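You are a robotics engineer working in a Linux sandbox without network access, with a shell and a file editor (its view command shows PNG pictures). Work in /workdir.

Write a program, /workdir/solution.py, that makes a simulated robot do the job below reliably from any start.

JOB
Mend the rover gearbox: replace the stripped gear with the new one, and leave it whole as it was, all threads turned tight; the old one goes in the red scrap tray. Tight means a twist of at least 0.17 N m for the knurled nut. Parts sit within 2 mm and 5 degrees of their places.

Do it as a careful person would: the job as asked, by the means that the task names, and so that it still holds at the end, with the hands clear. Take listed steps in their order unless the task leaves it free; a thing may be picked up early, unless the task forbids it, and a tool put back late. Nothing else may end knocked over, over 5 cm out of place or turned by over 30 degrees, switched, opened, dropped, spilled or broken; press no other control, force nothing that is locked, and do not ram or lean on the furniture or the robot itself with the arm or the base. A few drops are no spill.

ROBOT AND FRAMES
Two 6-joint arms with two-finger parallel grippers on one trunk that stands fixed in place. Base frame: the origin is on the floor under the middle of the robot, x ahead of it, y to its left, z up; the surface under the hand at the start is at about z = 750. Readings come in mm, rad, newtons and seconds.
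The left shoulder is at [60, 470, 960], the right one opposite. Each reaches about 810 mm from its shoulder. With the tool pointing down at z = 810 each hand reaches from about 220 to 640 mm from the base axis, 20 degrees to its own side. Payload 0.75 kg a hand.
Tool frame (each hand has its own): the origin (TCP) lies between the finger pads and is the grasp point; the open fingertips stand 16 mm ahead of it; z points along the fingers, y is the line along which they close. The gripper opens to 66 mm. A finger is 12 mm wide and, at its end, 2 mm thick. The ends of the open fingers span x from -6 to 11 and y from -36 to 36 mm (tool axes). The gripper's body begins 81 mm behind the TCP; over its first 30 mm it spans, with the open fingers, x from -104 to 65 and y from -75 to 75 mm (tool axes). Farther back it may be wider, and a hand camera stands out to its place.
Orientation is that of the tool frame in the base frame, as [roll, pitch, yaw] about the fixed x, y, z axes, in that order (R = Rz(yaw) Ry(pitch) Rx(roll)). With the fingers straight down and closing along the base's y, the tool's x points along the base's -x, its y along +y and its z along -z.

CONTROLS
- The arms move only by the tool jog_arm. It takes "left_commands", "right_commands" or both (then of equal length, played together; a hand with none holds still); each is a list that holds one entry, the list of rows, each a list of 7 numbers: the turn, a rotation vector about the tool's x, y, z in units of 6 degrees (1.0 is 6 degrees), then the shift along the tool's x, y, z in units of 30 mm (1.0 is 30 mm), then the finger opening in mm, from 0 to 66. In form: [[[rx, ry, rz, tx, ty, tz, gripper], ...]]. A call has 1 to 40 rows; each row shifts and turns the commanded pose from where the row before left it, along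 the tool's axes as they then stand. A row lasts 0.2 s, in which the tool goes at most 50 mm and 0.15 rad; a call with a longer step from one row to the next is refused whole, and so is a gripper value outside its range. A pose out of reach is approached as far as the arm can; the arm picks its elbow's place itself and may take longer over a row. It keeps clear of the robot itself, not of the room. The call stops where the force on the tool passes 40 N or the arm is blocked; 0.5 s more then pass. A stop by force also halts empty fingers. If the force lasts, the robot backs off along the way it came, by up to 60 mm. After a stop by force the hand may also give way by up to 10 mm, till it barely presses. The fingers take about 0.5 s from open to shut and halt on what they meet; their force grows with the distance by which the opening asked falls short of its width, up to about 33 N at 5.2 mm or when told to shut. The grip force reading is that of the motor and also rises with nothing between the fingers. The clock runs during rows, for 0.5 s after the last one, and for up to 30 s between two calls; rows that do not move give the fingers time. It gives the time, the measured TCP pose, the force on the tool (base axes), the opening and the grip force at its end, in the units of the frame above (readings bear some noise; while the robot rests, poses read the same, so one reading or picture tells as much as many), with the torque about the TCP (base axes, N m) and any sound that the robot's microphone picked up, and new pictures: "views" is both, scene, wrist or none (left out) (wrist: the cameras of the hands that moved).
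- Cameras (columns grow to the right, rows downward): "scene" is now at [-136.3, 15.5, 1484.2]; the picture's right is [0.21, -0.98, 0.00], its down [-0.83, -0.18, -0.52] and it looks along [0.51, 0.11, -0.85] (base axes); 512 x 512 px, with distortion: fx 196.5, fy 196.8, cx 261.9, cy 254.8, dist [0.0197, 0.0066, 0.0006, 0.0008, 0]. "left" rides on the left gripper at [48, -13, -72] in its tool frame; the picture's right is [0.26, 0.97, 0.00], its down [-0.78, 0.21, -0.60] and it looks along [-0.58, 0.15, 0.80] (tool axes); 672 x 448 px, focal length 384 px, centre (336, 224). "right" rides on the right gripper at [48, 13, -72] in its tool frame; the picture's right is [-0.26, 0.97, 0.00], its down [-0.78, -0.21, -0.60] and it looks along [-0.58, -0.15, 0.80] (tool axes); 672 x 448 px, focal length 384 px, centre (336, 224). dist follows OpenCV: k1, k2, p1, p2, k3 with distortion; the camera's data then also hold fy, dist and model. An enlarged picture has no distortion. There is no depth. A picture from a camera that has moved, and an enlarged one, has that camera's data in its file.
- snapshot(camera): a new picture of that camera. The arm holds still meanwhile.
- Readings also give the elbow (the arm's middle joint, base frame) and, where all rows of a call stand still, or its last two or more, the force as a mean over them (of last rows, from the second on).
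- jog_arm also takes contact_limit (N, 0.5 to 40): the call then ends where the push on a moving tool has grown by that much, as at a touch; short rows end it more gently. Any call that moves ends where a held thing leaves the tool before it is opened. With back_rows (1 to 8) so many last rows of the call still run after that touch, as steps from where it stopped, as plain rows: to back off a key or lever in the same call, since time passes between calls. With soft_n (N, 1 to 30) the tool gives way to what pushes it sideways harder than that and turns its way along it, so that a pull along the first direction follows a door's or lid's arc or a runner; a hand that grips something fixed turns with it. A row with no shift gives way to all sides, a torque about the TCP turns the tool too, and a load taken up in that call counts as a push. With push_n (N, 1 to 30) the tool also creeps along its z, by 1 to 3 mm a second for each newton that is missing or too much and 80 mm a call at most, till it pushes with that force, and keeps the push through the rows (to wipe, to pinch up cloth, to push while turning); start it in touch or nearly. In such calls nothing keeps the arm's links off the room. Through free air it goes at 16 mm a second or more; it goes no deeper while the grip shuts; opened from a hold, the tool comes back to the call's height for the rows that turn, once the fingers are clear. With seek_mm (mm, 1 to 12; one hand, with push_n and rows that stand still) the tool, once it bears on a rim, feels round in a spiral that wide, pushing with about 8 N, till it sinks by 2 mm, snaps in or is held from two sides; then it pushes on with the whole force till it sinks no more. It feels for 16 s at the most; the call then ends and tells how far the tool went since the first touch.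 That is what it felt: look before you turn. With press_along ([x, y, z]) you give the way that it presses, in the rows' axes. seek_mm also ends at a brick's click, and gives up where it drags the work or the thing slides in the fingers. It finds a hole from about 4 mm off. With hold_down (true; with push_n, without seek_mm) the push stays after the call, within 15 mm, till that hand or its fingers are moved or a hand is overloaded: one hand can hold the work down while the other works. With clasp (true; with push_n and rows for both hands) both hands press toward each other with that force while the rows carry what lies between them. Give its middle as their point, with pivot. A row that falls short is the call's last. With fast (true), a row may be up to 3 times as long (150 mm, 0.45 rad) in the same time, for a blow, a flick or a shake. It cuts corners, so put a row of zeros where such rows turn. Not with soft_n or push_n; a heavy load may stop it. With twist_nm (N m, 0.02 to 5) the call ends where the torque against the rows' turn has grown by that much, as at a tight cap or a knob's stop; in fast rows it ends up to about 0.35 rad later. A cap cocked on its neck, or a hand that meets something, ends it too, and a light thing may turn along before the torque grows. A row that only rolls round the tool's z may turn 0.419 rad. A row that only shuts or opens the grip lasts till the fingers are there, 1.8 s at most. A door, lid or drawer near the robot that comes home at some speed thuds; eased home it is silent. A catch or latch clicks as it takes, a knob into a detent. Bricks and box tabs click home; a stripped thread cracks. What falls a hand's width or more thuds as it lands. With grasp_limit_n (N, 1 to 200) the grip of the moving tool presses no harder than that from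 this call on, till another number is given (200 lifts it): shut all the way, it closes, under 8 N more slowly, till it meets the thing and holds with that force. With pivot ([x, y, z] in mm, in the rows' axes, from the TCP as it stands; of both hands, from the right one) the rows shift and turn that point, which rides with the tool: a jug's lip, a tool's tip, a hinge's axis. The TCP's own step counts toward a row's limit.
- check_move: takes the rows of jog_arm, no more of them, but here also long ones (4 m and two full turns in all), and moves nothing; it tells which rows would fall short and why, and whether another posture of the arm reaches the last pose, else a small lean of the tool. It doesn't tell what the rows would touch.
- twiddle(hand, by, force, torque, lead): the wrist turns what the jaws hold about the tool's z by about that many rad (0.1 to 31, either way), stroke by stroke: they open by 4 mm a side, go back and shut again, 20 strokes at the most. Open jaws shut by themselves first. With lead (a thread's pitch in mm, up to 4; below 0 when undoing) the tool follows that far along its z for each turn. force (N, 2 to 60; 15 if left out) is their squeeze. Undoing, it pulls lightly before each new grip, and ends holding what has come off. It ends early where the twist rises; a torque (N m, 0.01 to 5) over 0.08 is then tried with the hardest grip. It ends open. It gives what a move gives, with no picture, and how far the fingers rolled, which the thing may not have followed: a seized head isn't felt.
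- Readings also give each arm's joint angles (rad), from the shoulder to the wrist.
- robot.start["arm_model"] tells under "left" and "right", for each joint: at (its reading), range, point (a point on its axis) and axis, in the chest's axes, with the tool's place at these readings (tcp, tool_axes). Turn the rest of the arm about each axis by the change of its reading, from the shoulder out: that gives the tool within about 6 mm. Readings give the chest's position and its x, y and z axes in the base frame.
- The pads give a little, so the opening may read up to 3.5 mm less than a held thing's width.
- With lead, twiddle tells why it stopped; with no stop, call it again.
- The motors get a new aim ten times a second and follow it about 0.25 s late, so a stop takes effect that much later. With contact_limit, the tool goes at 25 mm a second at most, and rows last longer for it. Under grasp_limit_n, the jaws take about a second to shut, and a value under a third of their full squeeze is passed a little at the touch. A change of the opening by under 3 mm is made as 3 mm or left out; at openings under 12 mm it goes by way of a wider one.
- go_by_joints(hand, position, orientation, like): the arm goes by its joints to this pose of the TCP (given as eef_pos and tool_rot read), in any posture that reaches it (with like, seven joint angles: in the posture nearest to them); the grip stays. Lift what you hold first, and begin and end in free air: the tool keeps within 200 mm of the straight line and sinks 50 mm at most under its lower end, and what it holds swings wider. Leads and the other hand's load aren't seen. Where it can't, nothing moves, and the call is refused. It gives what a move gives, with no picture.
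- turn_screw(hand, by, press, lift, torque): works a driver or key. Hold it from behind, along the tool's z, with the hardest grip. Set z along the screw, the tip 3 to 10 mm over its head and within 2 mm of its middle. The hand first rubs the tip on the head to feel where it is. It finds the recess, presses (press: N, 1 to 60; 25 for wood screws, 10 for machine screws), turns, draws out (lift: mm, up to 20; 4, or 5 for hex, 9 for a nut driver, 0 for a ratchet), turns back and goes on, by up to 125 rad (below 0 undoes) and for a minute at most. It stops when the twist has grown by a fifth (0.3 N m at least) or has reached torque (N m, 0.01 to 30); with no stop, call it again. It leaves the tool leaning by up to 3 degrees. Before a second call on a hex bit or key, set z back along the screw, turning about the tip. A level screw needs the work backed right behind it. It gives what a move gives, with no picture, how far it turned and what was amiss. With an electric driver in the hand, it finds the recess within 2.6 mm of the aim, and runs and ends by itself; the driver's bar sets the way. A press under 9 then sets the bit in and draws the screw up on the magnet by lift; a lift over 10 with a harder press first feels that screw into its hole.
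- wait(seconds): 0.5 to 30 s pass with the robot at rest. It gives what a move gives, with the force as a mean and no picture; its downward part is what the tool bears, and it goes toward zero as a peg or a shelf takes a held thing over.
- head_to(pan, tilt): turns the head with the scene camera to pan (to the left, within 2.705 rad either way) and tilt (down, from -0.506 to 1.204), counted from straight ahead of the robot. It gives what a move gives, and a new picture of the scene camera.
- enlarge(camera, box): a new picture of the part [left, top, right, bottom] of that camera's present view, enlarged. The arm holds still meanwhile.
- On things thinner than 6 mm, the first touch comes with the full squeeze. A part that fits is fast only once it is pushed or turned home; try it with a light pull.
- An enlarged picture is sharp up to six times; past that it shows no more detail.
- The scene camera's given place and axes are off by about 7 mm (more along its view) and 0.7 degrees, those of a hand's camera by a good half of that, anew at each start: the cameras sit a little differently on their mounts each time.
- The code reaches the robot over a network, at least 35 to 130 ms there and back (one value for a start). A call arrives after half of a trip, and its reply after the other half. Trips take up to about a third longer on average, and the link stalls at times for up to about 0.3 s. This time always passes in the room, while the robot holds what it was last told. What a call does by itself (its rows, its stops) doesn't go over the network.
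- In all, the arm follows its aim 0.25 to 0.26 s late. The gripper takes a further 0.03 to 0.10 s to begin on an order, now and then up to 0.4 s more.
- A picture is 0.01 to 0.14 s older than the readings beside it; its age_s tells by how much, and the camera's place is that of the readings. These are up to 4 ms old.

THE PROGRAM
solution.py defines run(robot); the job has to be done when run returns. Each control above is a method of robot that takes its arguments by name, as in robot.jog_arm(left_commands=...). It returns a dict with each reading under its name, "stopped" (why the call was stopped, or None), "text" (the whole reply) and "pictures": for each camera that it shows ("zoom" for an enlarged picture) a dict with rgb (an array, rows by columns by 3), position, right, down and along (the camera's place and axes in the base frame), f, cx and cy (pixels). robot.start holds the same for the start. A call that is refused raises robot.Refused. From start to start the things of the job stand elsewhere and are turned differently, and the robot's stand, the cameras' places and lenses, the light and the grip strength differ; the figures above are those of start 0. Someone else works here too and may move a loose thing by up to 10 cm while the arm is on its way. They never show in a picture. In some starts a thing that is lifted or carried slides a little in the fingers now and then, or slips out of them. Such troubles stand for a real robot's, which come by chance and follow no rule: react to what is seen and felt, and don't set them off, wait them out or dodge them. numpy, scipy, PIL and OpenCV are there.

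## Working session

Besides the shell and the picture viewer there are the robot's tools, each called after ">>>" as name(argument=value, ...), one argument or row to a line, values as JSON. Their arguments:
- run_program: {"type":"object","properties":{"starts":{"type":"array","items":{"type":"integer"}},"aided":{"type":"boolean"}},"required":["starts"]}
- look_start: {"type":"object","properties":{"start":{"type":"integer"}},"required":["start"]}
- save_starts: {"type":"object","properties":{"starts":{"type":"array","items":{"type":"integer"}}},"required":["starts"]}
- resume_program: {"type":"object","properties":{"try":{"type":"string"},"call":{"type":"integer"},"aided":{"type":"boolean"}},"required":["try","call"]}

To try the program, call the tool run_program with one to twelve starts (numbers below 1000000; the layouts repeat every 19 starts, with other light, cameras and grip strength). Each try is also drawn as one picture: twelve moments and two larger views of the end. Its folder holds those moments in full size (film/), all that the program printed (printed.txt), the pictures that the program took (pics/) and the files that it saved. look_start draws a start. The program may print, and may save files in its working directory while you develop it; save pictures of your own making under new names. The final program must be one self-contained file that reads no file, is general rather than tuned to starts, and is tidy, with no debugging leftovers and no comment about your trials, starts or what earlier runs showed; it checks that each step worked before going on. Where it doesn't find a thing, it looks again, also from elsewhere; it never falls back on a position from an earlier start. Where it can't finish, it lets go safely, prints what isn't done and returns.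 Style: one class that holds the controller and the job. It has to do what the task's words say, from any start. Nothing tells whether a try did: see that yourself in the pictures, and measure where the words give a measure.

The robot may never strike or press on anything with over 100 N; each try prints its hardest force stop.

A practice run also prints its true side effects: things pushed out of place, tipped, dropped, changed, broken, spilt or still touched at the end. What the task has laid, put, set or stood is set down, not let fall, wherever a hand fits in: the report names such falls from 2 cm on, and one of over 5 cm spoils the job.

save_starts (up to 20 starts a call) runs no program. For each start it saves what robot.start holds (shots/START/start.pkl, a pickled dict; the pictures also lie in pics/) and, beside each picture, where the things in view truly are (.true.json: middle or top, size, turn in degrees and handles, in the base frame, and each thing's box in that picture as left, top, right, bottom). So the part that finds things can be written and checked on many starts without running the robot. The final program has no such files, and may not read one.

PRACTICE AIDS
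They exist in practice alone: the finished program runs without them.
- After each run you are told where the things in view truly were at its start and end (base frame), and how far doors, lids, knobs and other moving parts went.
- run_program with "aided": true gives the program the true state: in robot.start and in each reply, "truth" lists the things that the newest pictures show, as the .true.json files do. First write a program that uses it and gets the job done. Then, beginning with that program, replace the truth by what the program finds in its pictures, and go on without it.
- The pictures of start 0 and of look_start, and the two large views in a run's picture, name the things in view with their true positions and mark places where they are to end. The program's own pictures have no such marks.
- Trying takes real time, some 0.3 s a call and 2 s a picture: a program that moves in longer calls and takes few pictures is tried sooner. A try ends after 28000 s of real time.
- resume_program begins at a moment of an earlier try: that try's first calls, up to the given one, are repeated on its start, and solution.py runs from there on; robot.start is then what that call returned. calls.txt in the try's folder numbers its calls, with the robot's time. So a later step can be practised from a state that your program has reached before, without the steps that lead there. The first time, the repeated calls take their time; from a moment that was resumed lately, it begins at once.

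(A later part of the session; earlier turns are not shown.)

View /workdir/runs/013_start3/film.png

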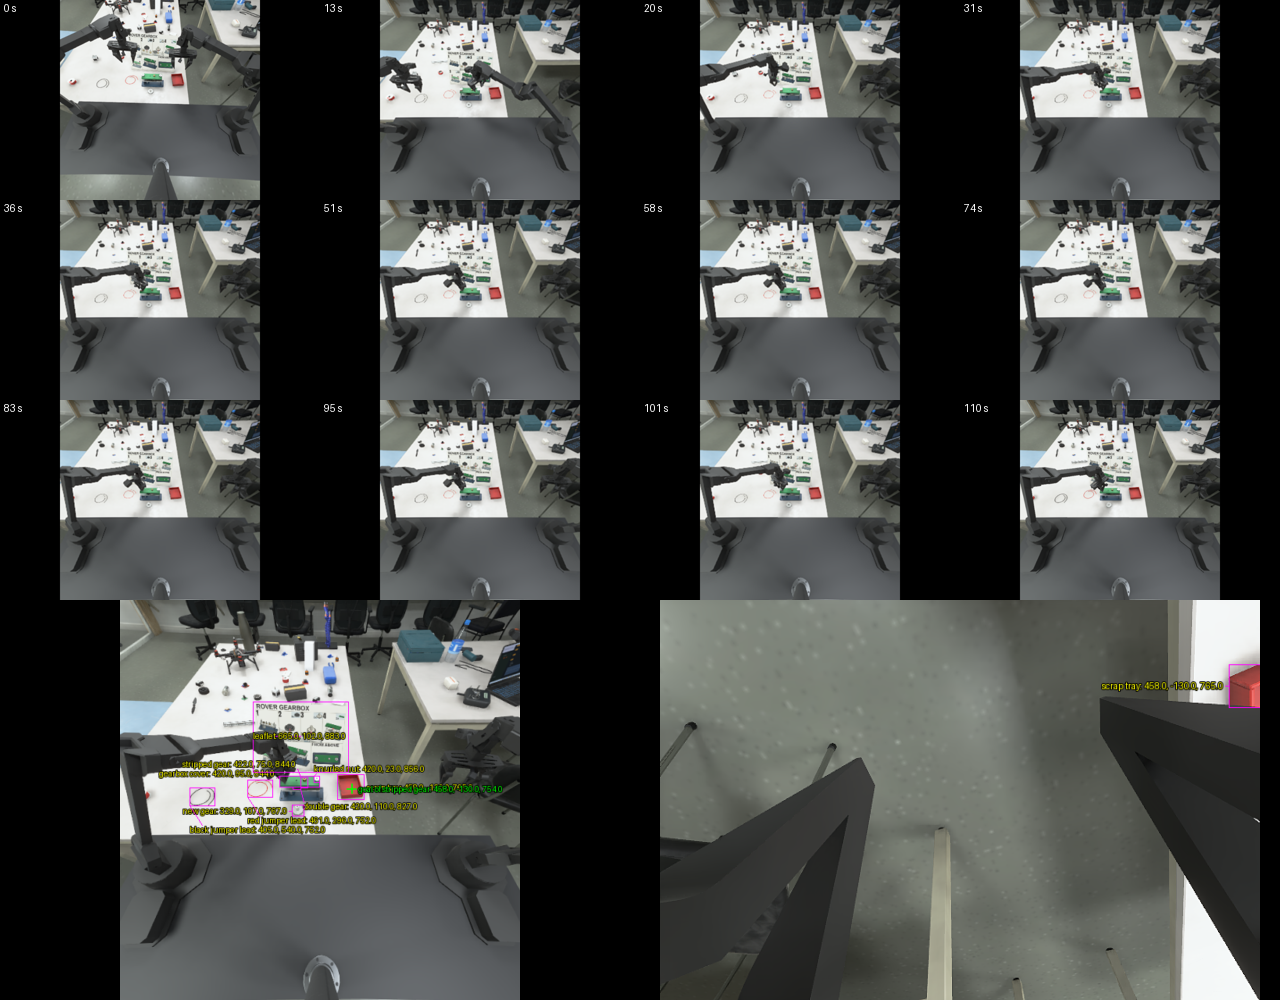

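```bash
cd /workdir; cat mk.sh; wc -l src/*.py dev/*.py; cat src/a_geom.py src/b_shapes.py
```

```text
#!/bin/bash
cd /workdir; if [ -n "$1" ]; then cat src/[a-z]_*.py dev/hook.py $1 > solution.py; else cat src/[a-z]_*.py > solution.py; fi; python3 -c "import ast;ast.parse(open('solution.py').read())"
   149 src/a_geom.py
   146 src/b_shapes.py
   176 src/c_vision.py
   315 src/d_control.py
   295 src/e_job.py
  1081 dev/_all.py
    31 dev/base0.py
    11 dev/c1.py
    14 dev/c10.py
    29 dev/c11.py
    17 dev/c12.py
    15 dev/c2.py
    17 dev/c3.py
    15 dev/c4.py
    22 dev/c5.py
    26 dev/c6.py
     9 dev/c7.py
    44 dev/c8.py
    30 dev/c9.py
     9 dev/d1.py
    17 dev/e1.py
    66 dev/e2.py
    78 dev/e3.py
    48 dev/exp1.py
    19 dev/fake.py
    73 dev/hook.py
    11 dev/kin.py
    14 dev/lib.py
     7 dev/lm.py
    23 dev/t1.py
    12 dev/t2.py
    28 dev/t3.py
    46 dev/t4.py
    28 dev/t5.py
    31 dev/t6.py
    70 dev/t7.py
    11 dev/tr.py
   127 dev/vis0.py
    58 dev/vis1.py
     8 dev/vm.py
  3226 total
"""Mend the rover gearbox: swap the stripped gear for the new one and close the box again.

Lengths are in mm. Places are given in the gearbox's own frame: the origin lies on the table under
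the middle of the cover, y runs along the cover from the output gear to the motor, and z is up.
"""
from types import SimpleNamespace

import cv2
import numpy as np
from scipy.linalg import block_diag
from scipy.spatial import ConvexHull
from scipy.spatial.transform import Rotation

# ---------------------------------------------------------------------------------- rigid motions

UP = np.array([0.0, 0.0, 1.0])


def frame(rotation=np.eye(3), place=(0, 0, 0)):
    pose = np.eye(4)
    pose[:3, :3], pose[:3, 3] = rotation, place
    return pose


def rotation_by(vector):
    return cv2.Rodrigues(np.array(vector, float))[0]


def rotation_vector(pose):
    return Rotation.from_matrix(pose[:3, :3]).as_rotvec()


def motion(twist):
    """The pose for a rotation vector followed by a shift, six numbers in all."""
    return frame(rotation_by(twist[:3]), twist[3:])


def twist_of(pose):
    return np.r_[rotation_vector(pose), pose[:3, 3]]


def inverse(pose):
    return frame(pose[:3, :3].T, -pose[:3, :3].T @ pose[:3, 3])


def apply(pose, points):
    return np.asarray(points, float) @ pose[:3, :3].T + pose[:3, 3]


def shifted(pose, shift):
    return frame(pose[:3, :3], pose[:3, 3] + shift)


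def upright(x, y, z=0.0, yaw=0.0):
    return frame(rotation_by(UP * yaw), (x, y, z))


def pointing_down(place, yaw, lean=(0, 0, 0)):
    """A tool pose with the fingers down; at yaw 0 they close along y and the camera looks along x."""
    return frame(rotation_by(lean) @ rotation_by(UP * yaw) @ np.diag([-1.0, 1.0, -1.0]), place)


def yaw_of(pose):
    return np.arctan2(-pose[0, 1], pose[1, 1])


def tilt_of(pose):
    return np.arccos(min(1.0, abs(pose[2, 2])))


def wrapped(angle, period=2 * np.pi):
    return (angle + period / 2) % period - period / 2


def spatial(pose):
    """The matrix that takes a small twist from a frame's own axes to those of its parent."""
    turn, matrix = pose[:3, :3], np.zeros((6, 6))
    matrix[:3, :3] = matrix[3:, 3:] = turn
    matrix[3:, :3] = np.cross(pose[:3, 3], turn.T).T
    return matrix


def moved_doubt(pose, doubt):
    return spatial(pose) @ doubt @ spatial(pose).T


def spread(turn, shift):
    """A covariance of a pose from the deviations of its turns and shifts (one or three of each)."""
    return np.diag(np.r_[np.ones(3) * turn, np.ones(3) * shift] ** 2)


def from_axes(axes, place):
    """The pose with these x, y and z axes, which may be rounded."""
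    return frame(Rotation.from_matrix(np.array(axes, float).T).as_matrix(), place)


# ------------------------------------------------------------------------------------- kinematics

JOINTS = [0, 1, 3, 4, 5, 6]
WRIST_TO_TCP = 199.6
REACH = 605.0
STRAIGHT_ELBOW = 0.45
ROW_UNITS = np.repeat([np.radians(6), 30.0], 3)


def chain_of(model, chest):
    axes = np.array(model["axis"])[JOINTS]
    points = apply(chest, np.array(model["point"])[JOINTS])
    return SimpleNamespace(
        axes=axes / np.linalg.norm(axes, axis=1, keepdims=True) @ chest[:3, :3].T, points=points,
        at=np.array(model["at"])[JOINTS], limits=np.array(model["range"])[JOINTS], shoulder=points[1],
        tool=chest @ from_axes(model["tool_axes"], model["tcp"]))


def forward(chain, joints):
    """The tool's pose in the base frame, and each joint's twist about the base's origin."""
    pose, twists = np.eye(4), np.zeros((6, 6))
    for k, (axis, point) in enumerate(zip(chain.axes, chain.points)):
        twists[:3, k], twists[3:, k] = pose[:3, :3] @ axis, pose[:3, :3] @ point + pose[:3, 3]
        turn = rotation_by(axis * (joints[k] - chain.at[k]))
        pose = pose @ frame(turn, point - turn @ point)
    twists[3:] = np.cross(twists[3:].T, twists[:3].T).T
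    return pose @ chain.tool, twists


def backward(chain, goal):
    """The elbow-up joint angles for a tool pose in the base frame, or None if it is out of reach."""
    ray = goal[:3, 3] - WRIST_TO_TCP * goal[:3, 2] - chain.shoulder
    if np.linalg.norm(ray) > REACH:
        return None
    azimuth = np.arctan2(ray[1], ray[0])
    joints = np.array([azimuth * chain.axes[0, 2], 0.3, 1.3, 0.0, 1.5, 0.0])
    joints[5] = wrapped(yaw_of(goal) - azimuth) * np.sign(chain.axes[5] @ -chain.tool[:3, 2])
    for _ in range(60):
        pose, twists = forward(chain, joints)
        step = np.linalg.solve(twists, twist_of(goal @ inverse(pose)))
        joints = joints + step / max(1.0, np.abs(step).max() / 0.15)
        if np.abs(step).max() < 1e-5:
            inside = (joints > chain.limits[:, 0] + 0.02) & (joints < chain.limits[:, 1] - 0.02)
            return joints if inside.all() else None
    return None


def likeness(postures, others):
    """How alike the arm's unmodelled joint errors are between postures, as their covariance."""
    apart = (np.atleast_2d(postures)[:, None] - others[None]) / [0.5, 0.4, 0.6, 0.5, 0.6, 3.0]
    return 0.004 ** 2 * np.exp(-0.5 * (apart ** 2).sum(2))


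# ----------------------------------------------------------------------------------------- shapes
# An edge point is a row of nine numbers: its place, its tangent, and the change of colour expected
# from the left of the tangent (the inside of an outline that runs anticlockwise) to its right.
# A solid is convex, and is given by the rows (normal, offset) of its faces.

ANY, DARK, LIGHT = (0, 0, 0), (0.58, 0.58, 0.58), (-0.58, -0.58, -0.58)
GREEN, RED = (0.5, -0.8, 0.3), (-0.5, 0.6, 0.6)


def line(start, end, count, cue=ANY):
    start, way = np.array(start, float), np.subtract(end, start)
    along = (np.arange(count)[:, None] + 0.5) / count
    return np.c_[start + way * along, np.tile(np.r_[way / np.linalg.norm(way), cue], (count, 1))]


def circle(y, z, radius, count, cue=ANY, x=0.0):
    angle = (np.arange(count) + 0.5) * 2 * np.pi / count
    cos, sin = np.cos(angle), np.sin(angle)
    return np.c_[x + radius * cos, y + radius * sin, z + 0 * cos, -sin, cos, np.tile(np.r_[0, cue], (count, 1))]


def rectangle(half_x, half_y, z, pitch, cue=ANY, corner=0.0):
    x, y = half_x - corner, half_y - corner
    sides = [((half_x, -y), (half_x, y)), ((x, half_y), (-x, half_y)),
             ((-half_x, y), (-half_x, -y)), ((-x, -half_y), (x, -half_y))]
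    return np.vstack([line((*a, z), (*b, z), int(np.hypot(*np.subtract(a, b)) / pitch), cue) for a, b in sides])


def teeth(count, root, tip, z):
    flanks = np.vstack([line((root, -1.85, z), (tip, -0.25, z), 2), line((tip, 0.25, z), (root, 1.85, z), 2)])
    return np.vstack([moved_edges(upright(0, 0, 0, 2 * np.pi * k / count), flanks) for k in range(count)])


def hull(points):
    return np.unique(ConvexHull(points).equations.round(6), axis=0)


def corners(low, high):
    return np.array([(x, y, z) for x in (low[0], high[0]) for y in (low[1], high[1]) for z in (low[2], high[2])], float)


def block(half_x, half_y, bottom, top):
    return hull(corners((-half_x, -half_y, bottom), (half_x, half_y, top)))


def post(y, radius, bottom, top):
    return hull(np.vstack([circle(y, z, radius, 16)[:, :3] for z in (bottom, top)]))


def moved_edges(pose, edges):
    return np.c_[apply(pose, edges[:, :3]), edges[:, 3:6] @ pose[:3, :3].T, edges[:, 6:]]


def moved_solids(pose, solids, grown=0.0):
    return [solid @ inverse(pose) - (0, 0, 0, grown) for solid in solids]


def hidden(points, eye, solids):
    """Which of the points a solid hides from the eye."""
    result = np.zeros(len(points), bool)
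    for solid in solids:
        outside = points @ solid[:, :3].T + solid[:, 3] + 0.4
        rate = (eye - points) @ solid[:, :3].T + 1e-9
        crossing = -outside / rate
        enters = np.where(rate < 0, crossing, 0).max(1)
        result |= np.where(rate > 0, crossing, 1).min(1) > np.maximum(enters, 0)
    return result


def distance_to(points, solids):
    """A lower bound on each point's distance from the solids."""
    return np.min([(points @ solid[:, :3].T + solid[:, 3]).max(1) for solid in solids], axis=0)


def shape(edges, solids, **more):
    return SimpleNamespace(edges=np.vstack(edges), solids=solids, **more)


def joined(placed):
    """One shape from pairs of a pose and a shape."""
    return shape([moved_edges(pose, part.edges) for pose, part in placed],
                 [solid for pose, part in placed for solid in moved_solids(pose, part.solids)])


STUD_Y, AXLE_Y, IDLER_Y = 72.0, -20.0, 15.0
GEAR_Z, COVER_Z, NUT_Z = 77.0, 89.2, 99.2
TOOTH = 2 * np.pi / 24
PAD_Z = 10.0

HOUSING = shape(
    [rectangle(40.05, 100.15, 1.0, 6, DARK, 10), rectangle(28.1, 84.1, 65.2, 6, ANY, 8), rectangle(28.1, 84.1, 59, 6, ANY, 8)],
    [block(40, 100, 0, 5), block(28, 84, 59, 65.2), block(20, 70, 5, 59), post(IDLER_Y, 21, 66, 77),
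     post(STUD_Y, 7, 65, 89), post(-STUD_Y, 7, 65, 89)])
TRAY = shape([rectangle(59.7, 49.7, 29.8, 5), rectangle(59.7, 49.7, 0.3, 5, RED)], [block(59.7, 49.7, 0, 29.8)],
             half=(60, 50), height=30.0, period=np.pi)
TRAY_FLOOR = 4.0
TRAY_WALLS = [hull(corners(low, (60, 50, 30)) * (side, side, 1)) for low in ((55, -50, 0), (-60, 45, 0)) for side in (-1, 1)]

# A part is held across its width, with the pads at the height "grip" and its axis at the tool's x = "pad".
# It looks the same after a turn by "period", and meets its pins when it is "entry" above its seat.
COVER = shape(
    [rectangle(26, 84, 10, 4.5, GREEN), rectangle(26, 84, 0.2, 4.5, GREEN), circle(IDLER_Y, 10, 3.45, 12, DARK),
     circle(AXLE_Y, 10, 8.4, 24), circle(STUD_Y, 10, 3.3, 10, DARK), circle(-STUD_Y, 10, 3.3, 10, DARK)],
    [block(26, 84, 0, 10)], half=(26, 84), height=10.0, width=52.0, grip=7.5, pad=3.5, period=2 * np.pi, entry=23.0)
NUT = shape([circle(0, 14, 11.55, 36), circle(0, 14, 3.28, 14)], [post(0, 12.5, 0, 13.2)],
            height=14.0, width=25.0, grip=8.5, pad=0.0, period=TOOTH, entry=7.5)
GEAR = shape([circle(0, 35, 7.45, 24), circle(0, 35, 3.1, 14, DARK), teeth(24, 21.6, 25.6, 10)],
             [post(0, 8, 0, 34.4), post(0, 25, 0, 9.5)], height=35.0, width=16.0, grip=27.0, pad=2.5, period=TOOTH, entry=30.0)


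def finger_edges(gap):
    """The outline of both fingers as the hand's camera sees it, in the tool frame."""
    edges = []
    for side in (-1, 1):
        far, tip, pad, back, near = (np.array([x, side * (gap / 2 + y), z]) for x, y, z in (
            (-18.13, 4.7, -30), (-1.33, 0, 15.7), (8.34, 0, 16), (8.34, 2.06, 16), (14.67, 15.4, -15)))
        for start, end, count in ((far, tip, 22), (tip, pad, 12), (back, near, 22)):
            edges.append(line(*(start, end)[::-side], count, DARK)[1:-1])
    return np.vstack(edges)


def finger_corners(gap):
    """The corners of each finger and of its carrier, in the tool frame."""
    finger = np.vstack([corners((-1.4, 0, 16), (8.4, 2.1, 16)), corners((-29, 0, -60), (24, 35, -60))])
    carrier = corners((-29, 0, -81), (27, 38, -43))
    return [(piece + (0, gap / 2, 0)) * (1, side, 1) for side in (-1, 1) for piece in (finger, carrier)]


def hand_points(gap):
    """Points that fill the fingers, the camera and the underside of the gripper's body, in the tool frame."""
    pieces = finger_corners(gap) + [corners((25, -40, -81), (68, 40, -58)), corners((-104, -75, -86), (65, 75, -81))]
    grid = np.mgrid[-100:68:9, -72:73:9, -82:16:8].reshape(3, -1).T
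    return np.vstack(pieces + [grid[distance_to(grid, [hull(piece) for piece in pieces]) < 0]])


def holding(form, lean, turn=0.0):
    """A part's pose in the frame of a tool that holds it, leaning about the line along which it closes."""
    tool = upright(0, 0, form.grip, turn) @ pointing_down((0, 0, 0), 0, (0, -lean, 0)) @ frame(place=(-form.pad, 0, -PAD_Z))
    return inverse(tool)


def camera_mount(side):
    axes = [(0.256 * side, 0.9667, 0), (-0.7756, 0.2055 * side, -0.5968), (-0.577, 0.1527 * side, 0.8023)]
    return from_axes(axes, (48.4, -12.7 * side, -72.8))
```

```bash
cd /workdir; cat src/d_control.py
```

```text
# ---------------------------------------------------------------------------------------- the job

OPEN = 66.0
TABLE_Z = 750.0
TRAVEL_Z = 175.0
WORK_AREA = np.array([[200.0, -330.0, TABLE_Z], [200.0, 380.0, TABLE_Z], [620.0, 0.0, TABLE_Z]])
SURVEY_AREA = np.array([[-200.0, -300.0, 0.0], [-200.0, 390.0, 0.0], [130.0, 0.0, 0.0]])
PLATFORM = hull(corners((-300, -700, 0), (180, 700, 835)))
BACK_OFF = np.array([0.0, -0.032, -0.02, 0.0, 0.052, 0.0])
ASIDE = np.array([0.014, 0.0, 0.0, 0.0, 0.0, 0.0])
STROKE = 2.95
STROKE_LEAD = STROKE / np.pi
NUT_FREE = 6.2


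class GearboxRepair:
    """Controls both arms and does the job.

    A thing that is not where it was thought to be raises LookupError, upon which it is looked for
    and the step is begun again. A step that cannot be done raises RuntimeError.
    """

    def __init__(self, robot):
        self.robot, self.now = robot, dict(robot.start)
        chest = from_axes(self.now["chest axes"], self.now["chest position"])
        self.arms = []
        for name, side in (("left", 1), ("right", -1)):
            arm = SimpleNamespace(
                name=name, side=side, chain=chain_of(self.now["arm_model"][name], chest), grip=OPEN, held=None,
                base=np.eye(4), offsets=np.zeros(6), mount=camera_mount(side), mount_doubt=spread(0.007, 4.5),
                sights=[], postures=np.zeros((0, 6)), ripple=np.zeros((0, 6)), lag=np.zeros(3), skew=np.zeros(3), parked=False)
            self.take_up_command(arm)
            self.arms.append(arm)
        self.base, self.head = np.eye(4), None
        self.things = [
            SimpleNamespace(name=name, shape=form, seat=seat, pose=seat, state=state) for name, form, seat, state in (
                ("left nut", NUT, upright(0, STUD_Y, NUT_Z), "seated"), ("right nut", NUT, upright(0, -STUD_Y, NUT_Z), "seated"),
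                ("cover", COVER, upright(0, 0, COVER_Z), "seated"), ("old gear", GEAR, upright(0, AXLE_Y, GEAR_Z), "seated"),
                ("new gear", GEAR, upright(0, AXLE_Y, GEAR_Z), "lost"), ("scrap tray", TRAY, None, "lost"))]
        *self.nuts, self.cover, self.old_gear, self.new_gear, self.tray = self.things

    # ------------------------------------------------------------------------- readings and motion

    def call(self, control, **arguments):
        reply = getattr(self.robot, control)(**arguments)
        self.now.update({key: value for key, value in reply.items() if key != "pictures"})
        return reply

    def joints(self, arm):
        return np.array(self.now[arm.name + "_joint angles"])[JOINTS]

    def gap(self, arm):
        return self.now[arm.name + "_finger_gap"]

    def twist(self, arm):
        """The torque with which the hand turns what it holds clockwise, as seen from above."""
        return self.now[arm.name + "_wrist_torque"][2]

    def true_joints(self, arm, joints):
        return joints + arm.offsets + likeness(joints, arm.postures)[0] @ arm.ripple

    def tool(self, arm):
        """Where the tool truly is, as far as the hand's camera has told."""
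        return arm.base @ forward(arm.chain, self.true_joints(arm, self.joints(arm)))[0]

    def joints_for(self, arm, pose):
        """The joint readings at which the tool truly has this pose, or None if it cannot get there."""
        true = backward(arm.chain, inverse(arm.base) @ pose)
        if true is None:
            return None
        joints = 2 * true - self.true_joints(arm, true)
        joints += true - self.true_joints(arm, joints)
        inside = (joints > arm.chain.limits[:, 0] + 0.03) & (joints < arm.chain.limits[:, 1] - 0.03)
        return joints if inside.all() and joints[2] > STRAIGHT_ELBOW else None

    def toward(self, arm, place):
        """The bearing of a place from the arm's shoulder."""
        ray = np.asarray(place)[:2] - apply(arm.base, arm.chain.shoulder)[:2]
        return np.arctan2(ray[1], ray[0])

    def reaching(self, arm, pose):
        """The joint readings for a pose, leaning about the pads as far as the arm needs to get there."""
        pads = frame(place=apply(pose, (0, 0, PAD_Z)))
        bearing = self.toward(arm, pads[:3, 3])
        for lean in np.arange(0, 0.8, 0.004):
            leaning = frame(rotation_by(lean * np.array([np.sin(bearing), -np.cos(bearing), 0])))
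            joints = self.joints_for(arm, pads @ leaning @ inverse(pads) @ pose)
            if joints is not None:
                return joints
        raise RuntimeError(f"the {arm.name} hand cannot reach {pose[:3, 3].round()}")

    def take_up_command(self, arm):
        """Go on from the measured pose, after the robot has ended a move by itself."""
        arm.goal = self.joints(arm)
        arm.command = forward(arm.chain, arm.goal)[0]

    def rows_to(self, arm, joints, step=35.0):
        """Rows that take the tool along a straight line to the pose of these joint readings."""
        end = forward(arm.chain, joints)[0][:3, 3] + arm.lag
        start, spin = arm.command[:3, 3].copy(), joints - arm.goal
        turn = np.abs(spin[5] - spin[0]) + np.abs(spin[3]) + np.abs(spin[1] + spin[2] + spin[4])
        count = max(1, int(np.ceil(max(np.linalg.norm(end - start) / step, turn / 0.11))))
        rows = []
        for share in np.arange(1, count + 1) / count:
            facing = rotation_by(arm.skew) @ forward(arm.chain, arm.goal + share * spin)[0][:3, :3]
            pose = frame(facing, start + share * (end - start))
            rows.append([*(twist_of(inverse(arm.command) @ pose) / ROW_UNITS).tolist(), arm.grip])
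            arm.command = pose
        arm.goal = joints
        return rows

    def roll_of(self, arm, joints):
        """The wrist's angle about the tool's z, which is clockwise as seen from above."""
        return joints[5] * np.sign(arm.chain.axes[5] @ arm.chain.tool[:3, 2])

    def roll_rows(self, arm, roll, step=0.41):
        """Rows that turn the wrist alone until it stands at this angle."""
        turn = roll - self.roll_of(arm, arm.goal)
        count = int(abs(turn) / step) + 1
        arm.goal, arm.command = np.r_[arm.goal[:5], self.roll_of(arm, np.full(6, roll))], arm.command @ upright(0, 0, 0, turn)
        return [[0.0, 0.0, float(turn / count / ROW_UNITS[2]), 0.0, 0.0, 0.0, arm.grip]] * count

    def grip_rows(self, arm, opening, count=2):
        arm.grip = float(opening)
        return [[0.0] * 6 + [arm.grip]] * count

    def jog(self, arm, rows, **options):
        """Play rows, and tell whether all of them were played."""
        arm.parked = False
        for first in range(0, len(rows), 40):
            reply = self.call("jog_arm", **{arm.name + "_commands": [rows[first:first + 40]]}, **options)
            cut_short = reply["stopped"] or any("out of reach" in key for key in reply)
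            if cut_short:
                self.take_up_command(arm)
                break
        if arm.held and self.gap(arm) < arm.held.shape.width - 6:
            self.lose(arm)
        return not cut_short

    def lose(self, arm):
        part, arm.held = arm.held, None
        part.state, part.pose = "lost", upright(*self.tool(arm)[:2, 3])
        raise LookupError(f"the {part.name} slipped from the fingers")

    def move(self, arm, *poses, step=35.0):
        return self.jog(arm, [row for pose in poses for row in self.rows_to(arm, self.reaching(arm, pose), step)])

    def travel(self, arm, pose):
        """Go to a pose by way of the travelling height, unless it is straight above or below."""
        ends = self.tool(arm), pose
        far = np.linalg.norm((ends[0] - pose)[:2, 3]) > 15 or abs(wrapped(yaw_of(ends[0]) - yaw_of(pose))) > 0.4
        way = [shifted(end, UP * (TRAVEL_Z - end[2, 3])) for end in ends if far and end[2, 3] < TRAVEL_Z - 5]
        for _ in range(3):
            if self.move(arm, *way, pose):
                return
            way = [shifted(self.tool(arm), UP * 30)] + way[-1:]
        raise RuntimeError(f"the {arm.name} arm is blocked")

    def approach(self, arm, pose, within=0.5, tries=5):
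        """Come down on a pose. Friction makes the joints trail their command, so they always arrive
        from the same side, and what they still miss by is added to the command for the next try."""
        joints = self.reaching(arm, pose)
        pose = arm.base @ forward(arm.chain, self.true_joints(arm, joints))[0]
        for _ in range(tries):
            rows = [row for detour in (BACK_OFF, BACK_OFF + ASIDE, BACK_OFF) for row in self.rows_to(arm, joints + detour)]
            self.jog(arm, rows + self.rows_to(arm, joints, 11))
            tool = self.tool(arm)
            miss, skew = pose[:3, 3] - tool[:3, 3], rotation_vector(pose @ inverse(tool))
            askew = np.linalg.norm(skew) > 0.012 + 0.004 * within
            arm.lag = np.clip(arm.lag + miss @ arm.base[:3, :3], -20, 20)
            arm.skew = np.clip(arm.skew + askew * skew @ arm.base[:3, :3], -0.03, 0.03) 
            if np.hypot(*miss[:2]) < within and abs(miss[2]) < within + 0.7 and not askew:
                arm.lag[:2] -= (miss @ arm.base[:3, :3])[:2]
                return True
        return False

    def lower(self, arm, pose, beyond=3.0, lead=4.0):
        """Lower the tool towards a pose until something stops it, and tell how far above the pose that is.
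        The command never leads the tool by more than a few millimetres, which keeps the push light."""
        left = self.tool(arm)[2, 3] - pose[2, 3]
        while True:
            aim = max(left - lead, -beyond)
            self.move(arm, shifted(pose, UP * aim), step=3)
            before, left = left, self.tool(arm)[2, 3] - pose[2, 3]
            if before - left < 0.6 or aim == -beyond:
                return left

    def park(self, arm):
        """Take a hand aside, out of the other's way and of the head's view."""
        if not arm.parked:
            tool = self.tool(arm)
            if arm.sights and tool[2, 3] < TRAVEL_Z - 5:
                self.move(arm, shifted(tool, UP * (TRAVEL_Z - tool[2, 3])))
            arm.grip = OPEN
            arm.parked = self.jog(arm, self.rows_to(arm, backward(arm.chain, pointing_down((280, 420 * arm.side, 1010), 0))))

    def make_way(self, arm):
        self.park(self.arms[arm is self.arms[0]])

    # --------------------------------------------------------------------------------- calibrating

    def gearbox(self, without=None):
        """The housing with the parts that sit in it; gears have play, so their edges are left out."""
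        seated = [part for part in self.things if part.state == "seated" and part is not without]
        whole = joined([(np.eye(4), HOUSING)] + [(part.seat, part.shape) for part in seated])
        whole.edges = joined([(np.eye(4), HOUSING)] + [(part.seat, part.shape) for part in seated if part.shape is not GEAR]).edges
        return whole

    def calibrate(self, arm):
        """Fit joint offsets, the arm's place and the camera's mount to all sights of the gearbox."""
        count = len(arm.sights)
        arm.postures = np.array([sight.joints for sight in arm.sights])
        arm.ripple = np.vstack([arm.ripple, np.zeros((count - len(arm.ripple), 6))])
        doubt = block_diag(np.eye(6) * 0.04 ** 2, np.eye(3) * 9.0 ** 2, arm.mount_doubt,
                           np.kron(likeness(arm.postures, arm.postures) + np.eye(count) * 0.0008 ** 2, np.eye(6)))
        noise = block_diag(*[sight.noise for sight in arm.sights])
        for _ in range(3):
            slopes, misses = np.zeros((6 * count, len(doubt))), []
            state = np.r_[arm.offsets, arm.base[:3, 3] - self.base[:3, 3], twist_of(inverse(arm.seen_mount) @ arm.mount),
                          (likeness(arm.postures, arm.postures) @ arm.ripple).ravel()]
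            for k, sight in enumerate(arm.sights):
                camera, rows = self.camera_slopes(arm, sight.joints)
                slopes[6 * k:6 * k + 6, :15], slopes[6 * k:6 * k + 6, 15 + 6 * k:21 + 6 * k] = rows, rows[:, :6]
                misses.append(twist_of(sight.camera @ inverse(camera)))
            arm.gain = slopes.T @ np.linalg.inv(slopes @ doubt @ slopes.T + noise)
            pull = arm.gain @ (np.ravel(misses) + slopes @ state)
            state, arm.ripple = doubt @ pull, pull[15:].reshape(count, 6)
            arm.offsets, arm.base, arm.mount = state[:6], shifted(self.base, state[6:9]), arm.seen_mount @ motion(state[9:15])
        arm.gain = arm.gain @ slopes

    def camera_slopes(self, arm, joints):
        """The camera's pose at these readings, and its twist for each of the calibrated numbers."""
        pose, twists = forward(arm.chain, self.true_joints(arm, joints))
        camera = arm.base @ pose @ arm.mount
        return camera, np.c_[spatial(arm.base) @ twists, np.eye(6)[:, 3:], spatial(camera)]

    def camera_doubt(self, arm):
        """Where the camera is expected to be, and the covariance of that."""
        joints = self.joints(arm)
        camera, rows = self.camera_slopes(arm, joints)
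        shared = block_diag(np.eye(6) * 0.04 ** 2, np.eye(3) * 9.0 ** 2, arm.mount_doubt)
        doubt = rows @ shared @ rows.T + rows[:, :6] @ rows[:, :6].T * (0.004 ** 2 + 0.0015 ** 2)
        if arm.sights:
            link = np.c_[rows @ shared, rows[:, :6] @ np.kron(likeness(joints, arm.postures), np.eye(6))]
            doubt = doubt - link @ arm.gain @ link.T
        return camera, doubt + spread(0.001, 0.3)

    def anchor(self, arm, view):
        """Fit the gearbox in a hand's picture and renew the arm's calibration with it."""
        camera, doubt = self.camera_doubt(arm)
        gearbox, starts = self.gearbox(), None
        if len(arm.sights) < 2:
            seat = self.cover.seat
            standing = moved_solids(inverse(seat), self.gearbox(self.cover).solids[len(HOUSING.solids):])
            starts = search_slab(view, COVER, inverse(camera) @ seat, moved_doubt(inverse(seat), doubt), standing)
            starts = [start @ inverse(seat) for start in starts]
        fit = best_fit(view, gearbox, inverse(camera), doubt * 2, starts)
        if fit.support < 30 or fit.share < 0.35:
            return False
        noise = np.linalg.inv(fit.information + np.linalg.inv(spread(0.05, 10))) + spread(0.0008, 0.1)
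        arm.sights.append(SimpleNamespace(joints=self.joints(arm), camera=inverse(fit.pose), noise=noise))
        self.calibrate(arm)
        return True

    def measure_mount(self, arm):
        """Find out how the camera sits on the hand, from the fingers as they show against the table."""
        picture = self.robot.start["pictures"][arm.name]
        for place in ((330, 250, 980), (300, 150, 930), (350, 350, 930)):
            fit = find_fingers(view_of(picture), self.gap(arm), arm.mount, moved_doubt(arm.mount, arm.mount_doubt))
            if fit.share > 0.6:
                arm.seen_mount = arm.mount = inverse(fit.pose)
                information = spatial(arm.mount).T @ fit.information @ spatial(arm.mount)
                arm.mount_doubt = np.linalg.inv(np.linalg.inv(arm.mount_doubt) + information) + spread(0, 0.15)
                return
            self.make_way(arm)
            self.jog(arm, self.rows_to(arm, backward(arm.chain, pointing_down(np.multiply(place, (1, arm.side, 1)), 0))))
            picture = self.call("snapshot", camera=arm.name)["pictures"][arm.name]
        raise RuntimeError(f"the {arm.name} camera does not show the fingers")

    def find_gearbox(self):
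        """Find the gearbox with the head; from then on places are given in its frame."""
        whole, seat = self.gearbox(), self.cover.seat
        standing = moved_solids(inverse(seat), self.gearbox(self.cover).solids[len(HOUSING.solids):])
        for pan in (0.0, 0.3, -0.3):
            self.head = view_of(self.call("head_to", pan=pan, tilt=0.95)["pictures"]["scene"])
            wide = self.overview(WORK_AREA * (1, 1 + 2 * abs(pan), 1))
            for place in patches(wide, COVER, TABLE_Z + COVER_Z, (400, 0), 500):
                doubt, fits = spread((0.015, 0.015, 0.03), (8, 8, 10)), []
                near = self.overview(apply(place, corners((-50, -130, -COVER_Z), (50, 130, 20))))
                for yaw in (0, np.pi):
                    expected = inverse(near.camera) @ place @ upright(0, 0, 0, yaw)
                    starts = [start @ inverse(seat) for start in search_slab(near, COVER, expected, doubt, standing)]
                    fits.append(best_fit(near, whole, expected @ inverse(seat), doubt, starts))
                fit = max(fits, key=lambda each: each.merit)
                if fit.share > 0.38:
                    self.base = inverse(near.camera @ fit.pose)
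                    return
        raise RuntimeError("the gearbox was not found")

    def get_bearings(self, arm):
        """Calibrate an arm from two sights of the closed gearbox, taken well above it."""
        self.make_way(arm)
        arm.base = self.base.copy()
        for back in (0, 50, 100, 25, 75):
            for x, y, yaw in ((-10, 90, -1.4), (-60, 70, -0.8)):
                place = np.array([x, y * arm.side, 0]) * (1 + back / 90) + UP * 205
                pose = pointing_down(place, yaw * arm.side)
                if len(arm.sights) < 2 and self.within_lean(arm, pose, 0.5):
                    self.move(arm, pose)
                    self.look(arm)

    def within_lean(self, arm, pose, lean):
        ray = pose[:3, 3] + UP * WRIST_TO_TCP * np.cos(lean) - apply(arm.base, arm.chain.shoulder)
        return np.hypot(np.hypot(*ray[:2]) - WRIST_TO_TCP * np.sin(lean), ray[2]) < REACH - 10
```

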